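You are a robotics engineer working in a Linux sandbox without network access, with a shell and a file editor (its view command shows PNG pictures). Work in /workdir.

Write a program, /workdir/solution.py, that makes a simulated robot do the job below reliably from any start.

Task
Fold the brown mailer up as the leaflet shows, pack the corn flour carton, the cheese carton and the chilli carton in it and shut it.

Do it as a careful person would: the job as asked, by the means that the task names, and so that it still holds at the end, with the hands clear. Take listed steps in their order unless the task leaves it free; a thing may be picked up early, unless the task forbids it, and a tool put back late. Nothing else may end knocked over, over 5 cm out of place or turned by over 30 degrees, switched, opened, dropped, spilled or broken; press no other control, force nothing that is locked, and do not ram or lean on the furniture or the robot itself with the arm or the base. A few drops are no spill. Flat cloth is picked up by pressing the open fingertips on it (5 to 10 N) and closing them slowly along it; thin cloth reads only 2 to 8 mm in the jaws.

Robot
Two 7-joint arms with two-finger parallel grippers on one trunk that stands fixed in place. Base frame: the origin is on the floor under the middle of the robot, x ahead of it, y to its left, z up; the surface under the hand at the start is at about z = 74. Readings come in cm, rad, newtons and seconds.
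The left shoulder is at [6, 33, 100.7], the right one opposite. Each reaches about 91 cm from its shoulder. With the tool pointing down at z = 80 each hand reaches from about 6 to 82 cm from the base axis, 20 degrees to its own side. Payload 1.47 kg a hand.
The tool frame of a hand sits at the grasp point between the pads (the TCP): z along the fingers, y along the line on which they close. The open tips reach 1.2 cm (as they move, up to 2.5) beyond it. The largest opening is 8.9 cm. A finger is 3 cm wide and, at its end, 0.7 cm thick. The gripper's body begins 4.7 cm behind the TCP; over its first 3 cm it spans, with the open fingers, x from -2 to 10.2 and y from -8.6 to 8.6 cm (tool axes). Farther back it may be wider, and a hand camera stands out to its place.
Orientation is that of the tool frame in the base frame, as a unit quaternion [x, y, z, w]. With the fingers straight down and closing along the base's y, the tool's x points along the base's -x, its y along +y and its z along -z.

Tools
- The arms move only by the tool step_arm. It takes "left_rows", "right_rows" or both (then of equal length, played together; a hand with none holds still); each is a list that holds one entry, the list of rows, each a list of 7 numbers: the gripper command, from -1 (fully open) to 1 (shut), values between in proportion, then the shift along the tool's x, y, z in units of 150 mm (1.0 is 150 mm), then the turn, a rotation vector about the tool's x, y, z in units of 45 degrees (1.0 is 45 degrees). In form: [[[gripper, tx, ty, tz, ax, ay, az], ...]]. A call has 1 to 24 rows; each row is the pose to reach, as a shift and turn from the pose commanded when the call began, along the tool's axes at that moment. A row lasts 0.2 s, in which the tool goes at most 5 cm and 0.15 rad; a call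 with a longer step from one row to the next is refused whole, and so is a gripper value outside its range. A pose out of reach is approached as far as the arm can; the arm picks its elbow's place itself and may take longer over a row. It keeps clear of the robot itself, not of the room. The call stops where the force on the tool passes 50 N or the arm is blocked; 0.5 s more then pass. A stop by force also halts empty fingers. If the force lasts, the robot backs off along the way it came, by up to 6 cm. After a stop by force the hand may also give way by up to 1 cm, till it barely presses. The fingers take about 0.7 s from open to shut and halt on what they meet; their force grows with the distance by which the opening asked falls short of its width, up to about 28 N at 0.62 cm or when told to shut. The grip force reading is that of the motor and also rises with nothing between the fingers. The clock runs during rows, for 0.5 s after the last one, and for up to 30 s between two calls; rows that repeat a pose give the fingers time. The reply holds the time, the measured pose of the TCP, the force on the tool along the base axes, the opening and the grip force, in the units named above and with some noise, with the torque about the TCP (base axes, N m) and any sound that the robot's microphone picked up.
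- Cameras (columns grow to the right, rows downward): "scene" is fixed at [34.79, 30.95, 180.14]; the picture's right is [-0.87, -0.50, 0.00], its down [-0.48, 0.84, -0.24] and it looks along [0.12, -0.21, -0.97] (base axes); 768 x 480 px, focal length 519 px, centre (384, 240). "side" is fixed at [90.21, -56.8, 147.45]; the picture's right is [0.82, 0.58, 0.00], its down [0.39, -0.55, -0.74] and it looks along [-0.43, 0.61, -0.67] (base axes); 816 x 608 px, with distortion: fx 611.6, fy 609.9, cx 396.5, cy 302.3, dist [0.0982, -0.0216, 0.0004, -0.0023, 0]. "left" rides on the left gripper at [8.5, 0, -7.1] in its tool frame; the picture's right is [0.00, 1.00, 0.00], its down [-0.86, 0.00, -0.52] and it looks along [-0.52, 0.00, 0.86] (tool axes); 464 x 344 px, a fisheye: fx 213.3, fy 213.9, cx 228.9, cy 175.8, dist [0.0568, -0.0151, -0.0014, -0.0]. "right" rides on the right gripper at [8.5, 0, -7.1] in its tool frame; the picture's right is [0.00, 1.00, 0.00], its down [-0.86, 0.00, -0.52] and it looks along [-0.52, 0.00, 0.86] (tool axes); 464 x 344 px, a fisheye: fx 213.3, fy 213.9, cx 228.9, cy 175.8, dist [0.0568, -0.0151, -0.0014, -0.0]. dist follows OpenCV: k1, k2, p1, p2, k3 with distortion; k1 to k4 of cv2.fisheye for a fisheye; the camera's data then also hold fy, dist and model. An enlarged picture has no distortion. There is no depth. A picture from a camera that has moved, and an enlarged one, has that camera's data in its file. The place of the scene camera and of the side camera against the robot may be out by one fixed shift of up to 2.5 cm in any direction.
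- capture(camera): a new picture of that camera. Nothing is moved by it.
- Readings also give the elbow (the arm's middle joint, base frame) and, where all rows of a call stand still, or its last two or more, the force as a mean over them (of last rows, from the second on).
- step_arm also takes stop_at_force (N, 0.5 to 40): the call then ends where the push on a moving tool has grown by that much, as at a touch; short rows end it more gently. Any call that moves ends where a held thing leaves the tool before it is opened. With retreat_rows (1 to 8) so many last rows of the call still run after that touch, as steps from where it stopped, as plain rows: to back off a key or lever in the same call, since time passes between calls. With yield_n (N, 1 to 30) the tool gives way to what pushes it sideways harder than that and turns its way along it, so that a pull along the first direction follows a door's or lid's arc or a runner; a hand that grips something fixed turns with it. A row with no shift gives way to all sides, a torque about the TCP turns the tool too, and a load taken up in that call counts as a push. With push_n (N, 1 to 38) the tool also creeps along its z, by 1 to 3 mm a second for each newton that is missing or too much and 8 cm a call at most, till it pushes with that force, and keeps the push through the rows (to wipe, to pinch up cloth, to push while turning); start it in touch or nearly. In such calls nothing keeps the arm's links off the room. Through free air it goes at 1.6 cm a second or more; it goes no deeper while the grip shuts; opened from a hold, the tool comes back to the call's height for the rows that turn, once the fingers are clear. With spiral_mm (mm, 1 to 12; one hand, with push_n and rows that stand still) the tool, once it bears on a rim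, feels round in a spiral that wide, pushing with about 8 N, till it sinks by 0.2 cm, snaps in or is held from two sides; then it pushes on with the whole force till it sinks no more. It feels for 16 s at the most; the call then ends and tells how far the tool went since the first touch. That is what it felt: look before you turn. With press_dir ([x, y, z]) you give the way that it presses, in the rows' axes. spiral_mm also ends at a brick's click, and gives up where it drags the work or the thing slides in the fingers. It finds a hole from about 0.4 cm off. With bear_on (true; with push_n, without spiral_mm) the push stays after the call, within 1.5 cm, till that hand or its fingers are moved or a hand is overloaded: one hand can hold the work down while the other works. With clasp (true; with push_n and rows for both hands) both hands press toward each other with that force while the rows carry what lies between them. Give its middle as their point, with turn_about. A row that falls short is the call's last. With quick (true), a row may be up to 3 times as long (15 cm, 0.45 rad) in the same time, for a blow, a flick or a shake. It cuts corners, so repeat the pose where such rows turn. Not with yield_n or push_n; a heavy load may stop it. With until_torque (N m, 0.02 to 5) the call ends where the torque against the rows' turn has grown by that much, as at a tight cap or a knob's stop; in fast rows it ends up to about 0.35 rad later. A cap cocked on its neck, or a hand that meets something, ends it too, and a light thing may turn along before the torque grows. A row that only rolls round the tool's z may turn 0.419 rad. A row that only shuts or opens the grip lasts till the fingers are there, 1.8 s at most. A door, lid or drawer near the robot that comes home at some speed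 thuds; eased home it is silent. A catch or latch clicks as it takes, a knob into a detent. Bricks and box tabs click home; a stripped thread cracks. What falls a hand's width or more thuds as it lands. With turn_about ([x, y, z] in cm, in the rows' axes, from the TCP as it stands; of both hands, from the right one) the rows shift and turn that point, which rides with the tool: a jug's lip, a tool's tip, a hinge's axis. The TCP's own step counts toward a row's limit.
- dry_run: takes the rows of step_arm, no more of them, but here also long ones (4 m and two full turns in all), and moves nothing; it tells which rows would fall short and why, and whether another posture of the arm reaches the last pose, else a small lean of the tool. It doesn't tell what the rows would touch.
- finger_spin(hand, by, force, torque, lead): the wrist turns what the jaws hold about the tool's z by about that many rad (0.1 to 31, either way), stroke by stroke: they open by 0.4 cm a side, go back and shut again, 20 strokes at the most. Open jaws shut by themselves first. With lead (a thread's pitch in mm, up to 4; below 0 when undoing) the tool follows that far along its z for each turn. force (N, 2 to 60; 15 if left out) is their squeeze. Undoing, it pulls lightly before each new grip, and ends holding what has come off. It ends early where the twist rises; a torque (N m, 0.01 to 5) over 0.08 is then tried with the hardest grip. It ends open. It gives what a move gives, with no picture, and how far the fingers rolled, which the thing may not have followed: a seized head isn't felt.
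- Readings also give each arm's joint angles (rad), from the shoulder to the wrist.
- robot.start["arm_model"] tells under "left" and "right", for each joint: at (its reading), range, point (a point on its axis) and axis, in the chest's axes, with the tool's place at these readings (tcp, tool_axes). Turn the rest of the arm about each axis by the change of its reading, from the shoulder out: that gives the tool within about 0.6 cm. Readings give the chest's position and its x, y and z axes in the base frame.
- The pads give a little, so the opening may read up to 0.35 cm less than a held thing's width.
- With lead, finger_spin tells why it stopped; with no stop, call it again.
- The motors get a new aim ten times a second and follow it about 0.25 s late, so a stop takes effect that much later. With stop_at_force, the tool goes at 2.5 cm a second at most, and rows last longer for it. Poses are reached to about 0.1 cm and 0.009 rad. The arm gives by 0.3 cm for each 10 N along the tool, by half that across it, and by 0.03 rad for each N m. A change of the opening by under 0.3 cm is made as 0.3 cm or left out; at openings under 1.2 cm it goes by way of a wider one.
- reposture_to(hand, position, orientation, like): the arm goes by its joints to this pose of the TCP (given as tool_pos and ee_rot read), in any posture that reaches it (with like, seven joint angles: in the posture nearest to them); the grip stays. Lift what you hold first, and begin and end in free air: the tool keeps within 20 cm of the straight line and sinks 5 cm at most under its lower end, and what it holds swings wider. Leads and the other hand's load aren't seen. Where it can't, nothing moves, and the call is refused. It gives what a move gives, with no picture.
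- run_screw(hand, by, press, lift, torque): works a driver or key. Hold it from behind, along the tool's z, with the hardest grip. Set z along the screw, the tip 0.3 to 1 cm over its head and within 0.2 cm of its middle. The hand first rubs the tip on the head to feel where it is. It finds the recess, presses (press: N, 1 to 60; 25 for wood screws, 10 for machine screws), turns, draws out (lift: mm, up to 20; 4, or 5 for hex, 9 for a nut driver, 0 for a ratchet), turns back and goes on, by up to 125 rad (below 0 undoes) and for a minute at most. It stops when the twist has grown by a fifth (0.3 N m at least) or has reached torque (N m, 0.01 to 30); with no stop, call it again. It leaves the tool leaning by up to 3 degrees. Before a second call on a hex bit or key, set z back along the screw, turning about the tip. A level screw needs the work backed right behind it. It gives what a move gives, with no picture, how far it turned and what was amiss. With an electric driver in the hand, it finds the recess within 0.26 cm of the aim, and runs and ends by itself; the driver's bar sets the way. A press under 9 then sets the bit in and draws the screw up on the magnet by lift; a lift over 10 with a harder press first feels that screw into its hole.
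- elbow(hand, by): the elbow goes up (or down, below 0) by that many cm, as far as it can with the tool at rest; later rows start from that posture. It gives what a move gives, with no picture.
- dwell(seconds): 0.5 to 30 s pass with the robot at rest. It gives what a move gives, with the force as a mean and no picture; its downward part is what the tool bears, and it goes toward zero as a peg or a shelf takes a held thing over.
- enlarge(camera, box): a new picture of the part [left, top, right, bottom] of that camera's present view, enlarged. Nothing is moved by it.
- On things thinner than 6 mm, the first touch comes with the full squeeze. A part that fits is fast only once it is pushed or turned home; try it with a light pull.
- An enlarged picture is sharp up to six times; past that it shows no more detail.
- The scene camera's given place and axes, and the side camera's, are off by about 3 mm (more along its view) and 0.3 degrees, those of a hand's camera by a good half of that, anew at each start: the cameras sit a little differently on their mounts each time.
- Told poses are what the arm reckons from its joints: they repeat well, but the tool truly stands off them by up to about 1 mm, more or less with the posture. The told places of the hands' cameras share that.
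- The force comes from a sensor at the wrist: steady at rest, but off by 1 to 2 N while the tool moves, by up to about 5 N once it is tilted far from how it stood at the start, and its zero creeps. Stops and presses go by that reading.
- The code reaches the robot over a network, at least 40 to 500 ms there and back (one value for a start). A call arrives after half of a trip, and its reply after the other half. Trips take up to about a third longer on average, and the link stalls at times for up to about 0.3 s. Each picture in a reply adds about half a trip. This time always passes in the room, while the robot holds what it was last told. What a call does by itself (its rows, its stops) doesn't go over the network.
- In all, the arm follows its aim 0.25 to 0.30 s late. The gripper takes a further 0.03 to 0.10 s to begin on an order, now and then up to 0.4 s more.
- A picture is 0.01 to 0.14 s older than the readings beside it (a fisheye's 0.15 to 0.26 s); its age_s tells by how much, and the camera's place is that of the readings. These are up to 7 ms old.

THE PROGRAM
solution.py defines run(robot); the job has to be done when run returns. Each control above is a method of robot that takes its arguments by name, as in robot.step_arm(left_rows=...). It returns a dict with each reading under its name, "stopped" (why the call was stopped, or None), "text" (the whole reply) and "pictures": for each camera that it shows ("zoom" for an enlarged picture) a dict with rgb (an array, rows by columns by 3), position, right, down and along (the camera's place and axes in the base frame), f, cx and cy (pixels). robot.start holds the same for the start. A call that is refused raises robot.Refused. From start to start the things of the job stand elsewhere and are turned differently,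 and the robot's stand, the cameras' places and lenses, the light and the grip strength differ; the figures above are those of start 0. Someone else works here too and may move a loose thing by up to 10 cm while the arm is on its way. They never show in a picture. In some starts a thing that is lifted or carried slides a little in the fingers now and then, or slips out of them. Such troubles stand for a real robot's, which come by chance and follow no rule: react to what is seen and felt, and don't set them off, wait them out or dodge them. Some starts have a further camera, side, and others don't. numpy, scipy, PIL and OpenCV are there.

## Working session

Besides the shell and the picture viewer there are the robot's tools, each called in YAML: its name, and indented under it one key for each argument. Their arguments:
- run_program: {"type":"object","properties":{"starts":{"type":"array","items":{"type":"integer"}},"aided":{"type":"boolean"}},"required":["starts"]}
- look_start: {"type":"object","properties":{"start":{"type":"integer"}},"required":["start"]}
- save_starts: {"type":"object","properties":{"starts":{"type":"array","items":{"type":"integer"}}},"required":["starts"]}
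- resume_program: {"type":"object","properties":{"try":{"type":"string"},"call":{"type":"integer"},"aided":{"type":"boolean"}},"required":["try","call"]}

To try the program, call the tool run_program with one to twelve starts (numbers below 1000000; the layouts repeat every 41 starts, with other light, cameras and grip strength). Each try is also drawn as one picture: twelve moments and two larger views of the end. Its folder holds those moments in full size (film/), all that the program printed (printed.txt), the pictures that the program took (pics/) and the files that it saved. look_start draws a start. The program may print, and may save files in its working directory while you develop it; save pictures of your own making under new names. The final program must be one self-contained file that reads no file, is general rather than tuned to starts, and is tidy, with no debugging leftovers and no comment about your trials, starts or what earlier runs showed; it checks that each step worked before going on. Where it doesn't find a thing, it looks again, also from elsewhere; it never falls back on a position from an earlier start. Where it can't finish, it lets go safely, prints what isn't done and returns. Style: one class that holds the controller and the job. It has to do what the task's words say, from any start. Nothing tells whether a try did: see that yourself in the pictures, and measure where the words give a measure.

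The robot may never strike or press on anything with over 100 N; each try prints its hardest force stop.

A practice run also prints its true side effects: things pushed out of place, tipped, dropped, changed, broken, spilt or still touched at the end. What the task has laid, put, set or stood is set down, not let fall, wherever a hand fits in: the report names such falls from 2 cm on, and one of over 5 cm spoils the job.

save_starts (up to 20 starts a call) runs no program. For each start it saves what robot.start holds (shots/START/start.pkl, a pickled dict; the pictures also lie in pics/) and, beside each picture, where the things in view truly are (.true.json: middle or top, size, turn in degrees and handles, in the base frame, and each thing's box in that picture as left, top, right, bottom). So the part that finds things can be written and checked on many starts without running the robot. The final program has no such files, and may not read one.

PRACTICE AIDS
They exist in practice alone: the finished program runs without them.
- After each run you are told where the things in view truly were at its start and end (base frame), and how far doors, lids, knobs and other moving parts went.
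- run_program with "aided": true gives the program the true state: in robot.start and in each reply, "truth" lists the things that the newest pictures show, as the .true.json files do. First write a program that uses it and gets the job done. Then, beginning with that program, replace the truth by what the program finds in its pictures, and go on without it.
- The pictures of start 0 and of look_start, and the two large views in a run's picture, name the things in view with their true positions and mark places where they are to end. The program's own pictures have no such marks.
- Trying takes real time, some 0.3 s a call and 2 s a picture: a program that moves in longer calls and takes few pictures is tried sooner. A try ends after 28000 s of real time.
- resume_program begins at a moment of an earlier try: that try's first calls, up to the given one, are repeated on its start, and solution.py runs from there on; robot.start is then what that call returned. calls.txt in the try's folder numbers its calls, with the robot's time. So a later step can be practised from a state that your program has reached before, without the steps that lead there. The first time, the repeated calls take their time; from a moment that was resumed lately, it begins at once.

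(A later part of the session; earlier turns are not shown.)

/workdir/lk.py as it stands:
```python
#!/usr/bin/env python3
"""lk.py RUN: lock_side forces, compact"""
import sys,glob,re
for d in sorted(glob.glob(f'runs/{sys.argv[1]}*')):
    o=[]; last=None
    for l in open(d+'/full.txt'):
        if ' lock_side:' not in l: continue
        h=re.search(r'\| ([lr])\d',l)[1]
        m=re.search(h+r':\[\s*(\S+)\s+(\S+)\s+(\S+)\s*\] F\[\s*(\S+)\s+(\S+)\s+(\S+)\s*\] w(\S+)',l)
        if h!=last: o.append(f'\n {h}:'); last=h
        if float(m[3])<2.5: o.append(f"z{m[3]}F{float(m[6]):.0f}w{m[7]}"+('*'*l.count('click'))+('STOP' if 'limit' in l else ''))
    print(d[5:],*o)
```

```bash
cd /workdir; ./sm.py 065; ./lk.py 065; grep -h "clamp_ears:976" runs/065*/full.txt | cut -c1-90
```

```text
== 065_start10
<0@0> 
edge 25.25 [ 44.4 1.8 -72.1] {'corn flour': array([ 35.5, 42.5, -14.4]), 'cheese': array([ 49.8, -41. , 46.5]), 'chilli': array([ 35.2, -40.6, -51.2])}
<1@3> <2@3> HL <3@12> p6.5 p6.7 p5.2 p0. <4@38> BW84 L6 BW35 FW28 <5@57> <6@76> FW70 BW68 <7@90> FW56 RFE85 BW50 FW75 RBE81 LFE89 LBE82 <8@120> BW64 LOW42 ROW42 <9@148> click#172 BW87 FW87 LOW33 <10@181> RIW95 ROW90 RWT84 click#200 LIW90 RBE90 <11@214> LOW90 
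loc#235 err -0.1,-0.0,1 sh0.74 L~1 | M45.8,-3.0,-85 FW=89 LWT=89 RBE=90 RFE=90 RIW=97 ROW=90 RWT=83
corn -2.9 true(-2.8,0.1,z75.3,0) 
loc#243 err -0.0,-0.0,1 sh0.70 L~1 | M45.8,-3.0,-85 FW=89 LWT=89 RBE=90 RFE=90 RIW=97 ROW=90 RWT=83
corn -6.1 true(-6.1,0.2,z75.3,-2) <12@248> LBE90 LWT89 chee 2.4 true(2.4,0.1,z75.2,0) chee 6.4 true(6.3,0.0,z75.2,1) <13@280> chil -0.1 true(-0.2,-0.2,z75.2,0) <14@315> RLW86 <15@346> LLW87 HL 
[end #361] M45.7,-3.1,-85 BW=91 FW=89 LFE=90 LIW=90 LLW=89 LOW=90 LWT=89 L=91 RBE=90 RFE=90 RIW=97 RLW=89 ROW=90 RWT=83 TF=89
DONE #361 t=768 real=1492
== 065_start11
<0@0> 
edge 30.0 [ 43.4 8.7 -77.2] {'corn flour': array([ 60.3, 38.6, -39. ]), 'cheese': array([ 49. , -24.3, -29.7]), 'chilli': array([ 32.7, -24.2, 75.8])}
<1@3> <2@25> HL <3@40> p6.7 p0.4 p0.5 p7.7 p2.6 p0.1 <4@83> BW87 L7 BW36 FW28 <5@101> <6@107> FW71 BW70 <7@121> FW55 RFE87 BW56 FW75 RBE81 LFE89 BW50 LBE85 <8@151> BW65 LOW42 ROW42 <9@179> click#205 BW90 FW90 LOW35 <10@215> RIW87 ROW90 RWT92 HL click#235 RBE90 <11@248> LWT90 corn -2.7 true(-2.8,-0.4,z75.3,0) corn -6.2 true(-6.4,-0.4,z75.3,0) <12@280> LIW90 LOW90 chee 2.6 true(2.6,0.7,z75.2,1) chee 6.2 true(6.2,1.0,z75.2,6) <13@312> chil 0.3 true(0.2,0.5,z75.2,0) <14@336> RLW88 
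#364 crease_flaps:1094 r:[25.2 -3.2 21.6] F[0. 0. 0.8] w0.0 ['right hand out of reach, approached as far as the arm can: row 13 (row 13: joint 1, 7 at i']
#365 untwist:236 r:[25.7 -5.5 31.3] F[0.2 0.4 0.4] w0.0 ['right hand out of reach, approached as far as the arm can: row 4 (row 4: joint 1, 7 at its', 'SHORT right 10.1cm 1deg j[ 3.1 0.4 -3. 2.1 0.1 1.4 -3.1]'
UNTWIST right [ 3.1 0.3 -2.9 2.3 0.1 1.1 -3.1] [ 1.1 -0.8 -0.7 2.2 -0.4 1.6 -2.6]
<15@367> LLW88 
[end #382] M44.2,-2.7,-86 BW=91 FW=89 LFE=90 LIW=90 LLW=89 LOW=90 LWT=90 L=91 RBE=90 RFE=90 RIW=88 RLW=89 ROW=90 RWT=91 TF=89
DONE #382 t=850 real=1602
== 065_start8
<0@0> 
edge 30.0 [ 45.6 7.1 -52.2] {'corn flour': array([48. , 50.5, 64.4]), 'cheese': array([ 50.2, -28.1, -52.1]), 'chilli': array([ 64.8, -16.7, 27.1])}
<1@3> 
UNTWIST right [-0.6 0.7 1.3 1.6 -0.7 1.4 -3.1] [ 1.1 -0.8 -0.7 2.1 -0.4 1.6 -2.6]
<2@41> <3@55> p6.1 p3.9 p-0.4 
#78 scoop_lid:755 l:[ 1.7 0.5 -0.9] F[ 3.9 -3.4 21.7] w8.99 r:[11.8 6.4 14. ] F[0.3 2.6 3.1] w0.32 ['the left forearm leant on something, up to 6 N']
<4@78> HL BW82 L7 BW34 FW28 <5@98> <6@103> FW71 BW69 <7@117> FW56 RFE87 BW52 FW75 RBE81 LFE88 LBE84 <8@147> BW64 LOW42 ROW42 <9@175> click#199 BW90 FW91 LOW36 L-3 <10@208> RIW90 ROW90 RWT90 HL click#228 LIW88 RBE90 <11@241> LWT91 corn -2.8 true(-2.9,0.1,z75.3,-1) corn -6.1 true(-6.1,0.1,z75.3,-1) <12@274> LOW90 LBE90 chee 2.7 true(2.7,0.1,z75.2,0) chee 6.3 true(6.3,0.1,z75.2,1) <13@306> chil 0.2 true(0.1,0.1,z75.2,0) <14@330> RLW87 <15@361> LLW88 
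[end #375] M45.0,-2.9,-86 BW=91 FW=89 LBE=90 LFE=90 LIW=89 LLW=89 LOW=90 LWT=91 L=91 RFE=90 RIW=91 RLW=89 ROW=90 RWT=88 TF=89
DONE #375 t=811 real=1509
== 065_start9
<0@0> 
edge 25.0 [ 46. -2.4 -69.5] {'corn flour': array([ 31.8, 27.6, -72.5]), 'cheese': array([ 36.8, -41.8, -50.5]), 'chilli': array([ 60.1, -37. , 18.1])}
<1@3> 
carton chilli True [ 58.8 -36.7 19. ] ([59.8, -36.6, 74.9], -162.0)
<2@25> HL <3@40> p6.5 p4.1 p-0.4 <4@65> BW85 L8 BW36 FW28 <5@85> <6@105> FW71 BW70 <7@120> FW56 RFE86 BW52 FW75 RBE80 LFE89 
#145 fold_ear:849 l:[14.4 11. 0.5] F[-0. -1.1 2.6] w0.0 ['in row 13 (left hand): the force on the tool passed its limit at 50 N (the readings are from after the']
FAILED RuntimeError('stopped in row 13 (left hand): the force on the tool passed its limit at 50 N (the readings are from after the stop); the commanded pose is now the measured one')
[fail #147] M45.7,-3.2,-87 BW=57 FW=75 RBE=80 RFE=86
#149 let_go:1166 l:[20.5 11. 5.7] F[-0.9 -0.5 0. ] w0.99 ['ELBOW 63']
065_start10 
 r: z1.5F1w2.92 z1.5F-0w1.24 z1.5F-0w1.84 z0.9F-0w1.24 z0.9F1w1.84 z0.9F-2w1.21 z0.9F0w1.8 z0.9F-1w1.21 z0.9F1w1.45 z2.F-1w1.36 z1.5F9w1.39 z1.5F12w1.39 z1.4F22w1.39 z1.4F19w0.95 z1.3F21w1.04** z1.3F0w2.45 z2.3F-0w2.45 
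 l: z1.5F3w2.92 z1.5F5w1.39 z1.5F0w1.96 z0.9F0w1.16 z0.9F0w1.77 z0.9F0w1.21 z0.9F0w1.8 z0.9F0w1.21 z0.9F1w1.39 z2.F-0w1.39 z1.4F10w1.45** z1.4F9w1.45 z1.3F22w1.51 z1.3F23w1.0 z1.2F22w1.09 z1.2F21w2.48 z2.2F0w2.48
065_start11 
 r: z1.5F2w2.91 z1.5F4w1.34 z1.5F0w1.92 z0.9F4w1.28 z0.9F-0w1.89 z0.9F2w1.22 z0.9F-0w1.79 z0.9F-0w1.25 z0.9F-0w1.34 z2.F-0w1.31 z1.5F8w1.31 z1.5F10w1.31 z1.4F20w1.34 z1.4F24w1.09 z1.4F24w1.02 z1.4F28w1.41 z1.3F27w0.96** z1.2F32w1.09 z1.2F0w2.43 z2.F-0w2.43 
 l: z1.5F3w2.91 z1.5F6w1.41 z1.5F0w2.05 z0.9F0w1.31 z0.9F0w1.92 z0.9F0w1.22 z0.9F0w1.79 z0.9F0w1.25 z0.9F-0w1.31 z2.F0w1.28 z1.4F11w1.31** z1.4F11w1.31 z1.3F22w1.34 z1.2F26w0.99 z1.2F20w1.12 z1.2F0w2.53 z2.2F0w2.53
065_start8 
 r: z1.5F1w2.87 z1.5F4w1.45 z1.5F-0w2.01 z0.9F0w1.36 z0.9F0w1.96 z0.9F0w1.33 z0.9F0w1.92 z0.9F0w1.21 z0.9F0w1.39 z2.F0w1.39 z1.5F10w1.39 z1.5F10w1.39 z1.5F21w1.45 z1.4F23w0.95 z1.2F22w1.04** z1.2F0w2.48 z2.4F0w2.48 
 l: z1.5F2w2.92 z1.5F2w2.07 z1.5F0w2.69 z0.9F7w1.39 z1.4F-0w2.01 z0.9F0w1.16 z0.5F-0w1.77 z0.9F-1w1.21 z0.9F1w1.39 z2.F-1w1.36 z1.3F10w1.36** z1.3F11w1.36 z1.2F22w1.36 z1.1F14w1.0 z1.2F22w1.04 z1.2F-0w2.48 z2.1F-0w2.52
065_start9
   #157 clamp_ears:976 l:[10.7 -0.   5.8] F[-0.   0.1  6.4] w4.4  | l21[ 1.1  0.2 -0.5  2.
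   #188 clamp_ears:976 l:[10.7  0.   5.5] F[ 0.7 -0.3  6.6] w4.51  | l22[ 0.9  0.2 -0.3  2
   #184 clamp_ears:976 l:[10.7  0.   5.3] F[0.5 0.3 6.7] w4.49  | l21[ 1.1  0.2 -0.5  2.3 
```

```bash
cd /workdir; grep -h " pinch:" runs/065_start8/full.txt | cut -c1-100 | sed -n 5,6p; grep -h "fold_ear:849" runs/065*/full.txt runs/058*/full.txt | sed 's/.*fold_ear:849//' | cut -c1-75 | grep -o "[lr]:\[1[345].* *[01]*[0-9]\.[0-9]* *[0-9.-]*\] F[^w]*" | awk '{$1=$1};1' | cut -c1-45 | paste - - - - | head -12; sed -n '/^7 /,$p' runs/065_start9/log.txt | cut -c1-150 | head -12; grep -n "lock_side:989" runs/065_start8/full.txt | head -1 | cut -c1-20; cat runs/065_start8/calls.txt | sed -n 186,194p
```

```text
   #211 pinch:886 r:[10.5 -1.5  3.5] F[ 0.1 -0.4  0.1] w4.96  | r19[ 1.4  0.3 -0.9  2.4  0.4  0.6 -3
   #212 pinch:887 r:[10.5 -1.5  3.5] F[ 0.4 -0.4  0. ] w0.95  | r19[ 1.4  0.3 -0.9  2.4  0.4  0.6 -3
r:[14.1 11.1 1.3] F[-0.2 0.4	l:[14.1 11.1 0.2] F[ 1.6 -0.8 4. ]	r:[14.1 11. 1.5] F[-0.3 0.	l:[14.1 11.1 0.3] F[0.2 0.1 1.8]
r:[14.1 11. 1.5] F[0.5 1. 0.	l:[14.1 11.1 0.3] F[-1.8 0.5 2.2]	r:[14.1 11. 1.5] F[ 0.6 0.3	l:[14.4 11. 0.5] F[-0. -1.1 2.6]
r:[14.1 11.1 1.3] F[ 0.4 0.3	l:[14.1 11.1 -0. ] F[ 4.7 -3. 9.4]	r:[14.1 11.1 1.3] F[-0.1 -0.1	l:[14.1 11.2 0.4] F[ 0.4 -1.3 0.5]
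r:[14.1 11. 1.5] F[ 0.7 -0.2	l:[14.1 11.1 0.3] F[-0. 0.2 1.5]	r:[14.1 11. 1.4] F[1.4 0.1 2.	l:[14.1 11.1 0.1] F[ 6.1 -2.3 6.8]
7 folding the ears #120 t=264 real=423
  loc#126 err -0.0,-0.2,-0 sh0.98 L~0 B~71 F~53 | M45.8,-3.2,-86 BW=70 FW=56 RFE=86
     instead RFE n=412 m=0.00 False
  loc#132 err -0.0,-0.1,0 sh0.99 L~-1 F~53 B~55 | M45.7,-3.3,-87 BW=52 FW=56 RFE=86
     instead RBE n=696 m=0.00 False
  loc#133 err -0.1,-0.1,0 sh0.98 L~-1 F~53 B~55 | M45.7,-3.3,-87 BW=52 FW=56 RFE=86
  loc#138 err 0.1,-0.0,0 sh0.87 L~0 B~54 | M45.7,-3.2,-87 BW=54 FW=75 RBE=80 RFE=86
  loc#144 err 0.1,-0.0,0 sh0.92 L~2 B~56 | M45.7,-3.2,-87 BW=56 FW=75 LFE=89 RBE=80 RFE=86
     instead LFE n=0 m=0.00 False
   #145 fold_ear:849 l:[14.4 11.   0.5] F[-0.  -1.1  2.6] w0.0 ['in row 13 (left hand): the force on the tool passed its limit at 50 N (the readings a
FAILED RuntimeError('stopped in row 13 (left hand): the force on the tool passed its limit at 50 N (the readings are from after the stop); the command
  [fail #147] M45.7,-3.2,-87 BW=57 FW=75 RBE=80 RFE=86
150:   #188 lock_sid
186 440.8 s step_arm
187 442.5 s step_arm
188 445.3 s step_arm
189 446.6 s step_arm
190 449.4 s step_arm
191 450.7 s step_arm
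192 453.5 s step_arm
193 454.8 s step_arm
194 456.7 s step_arm
```

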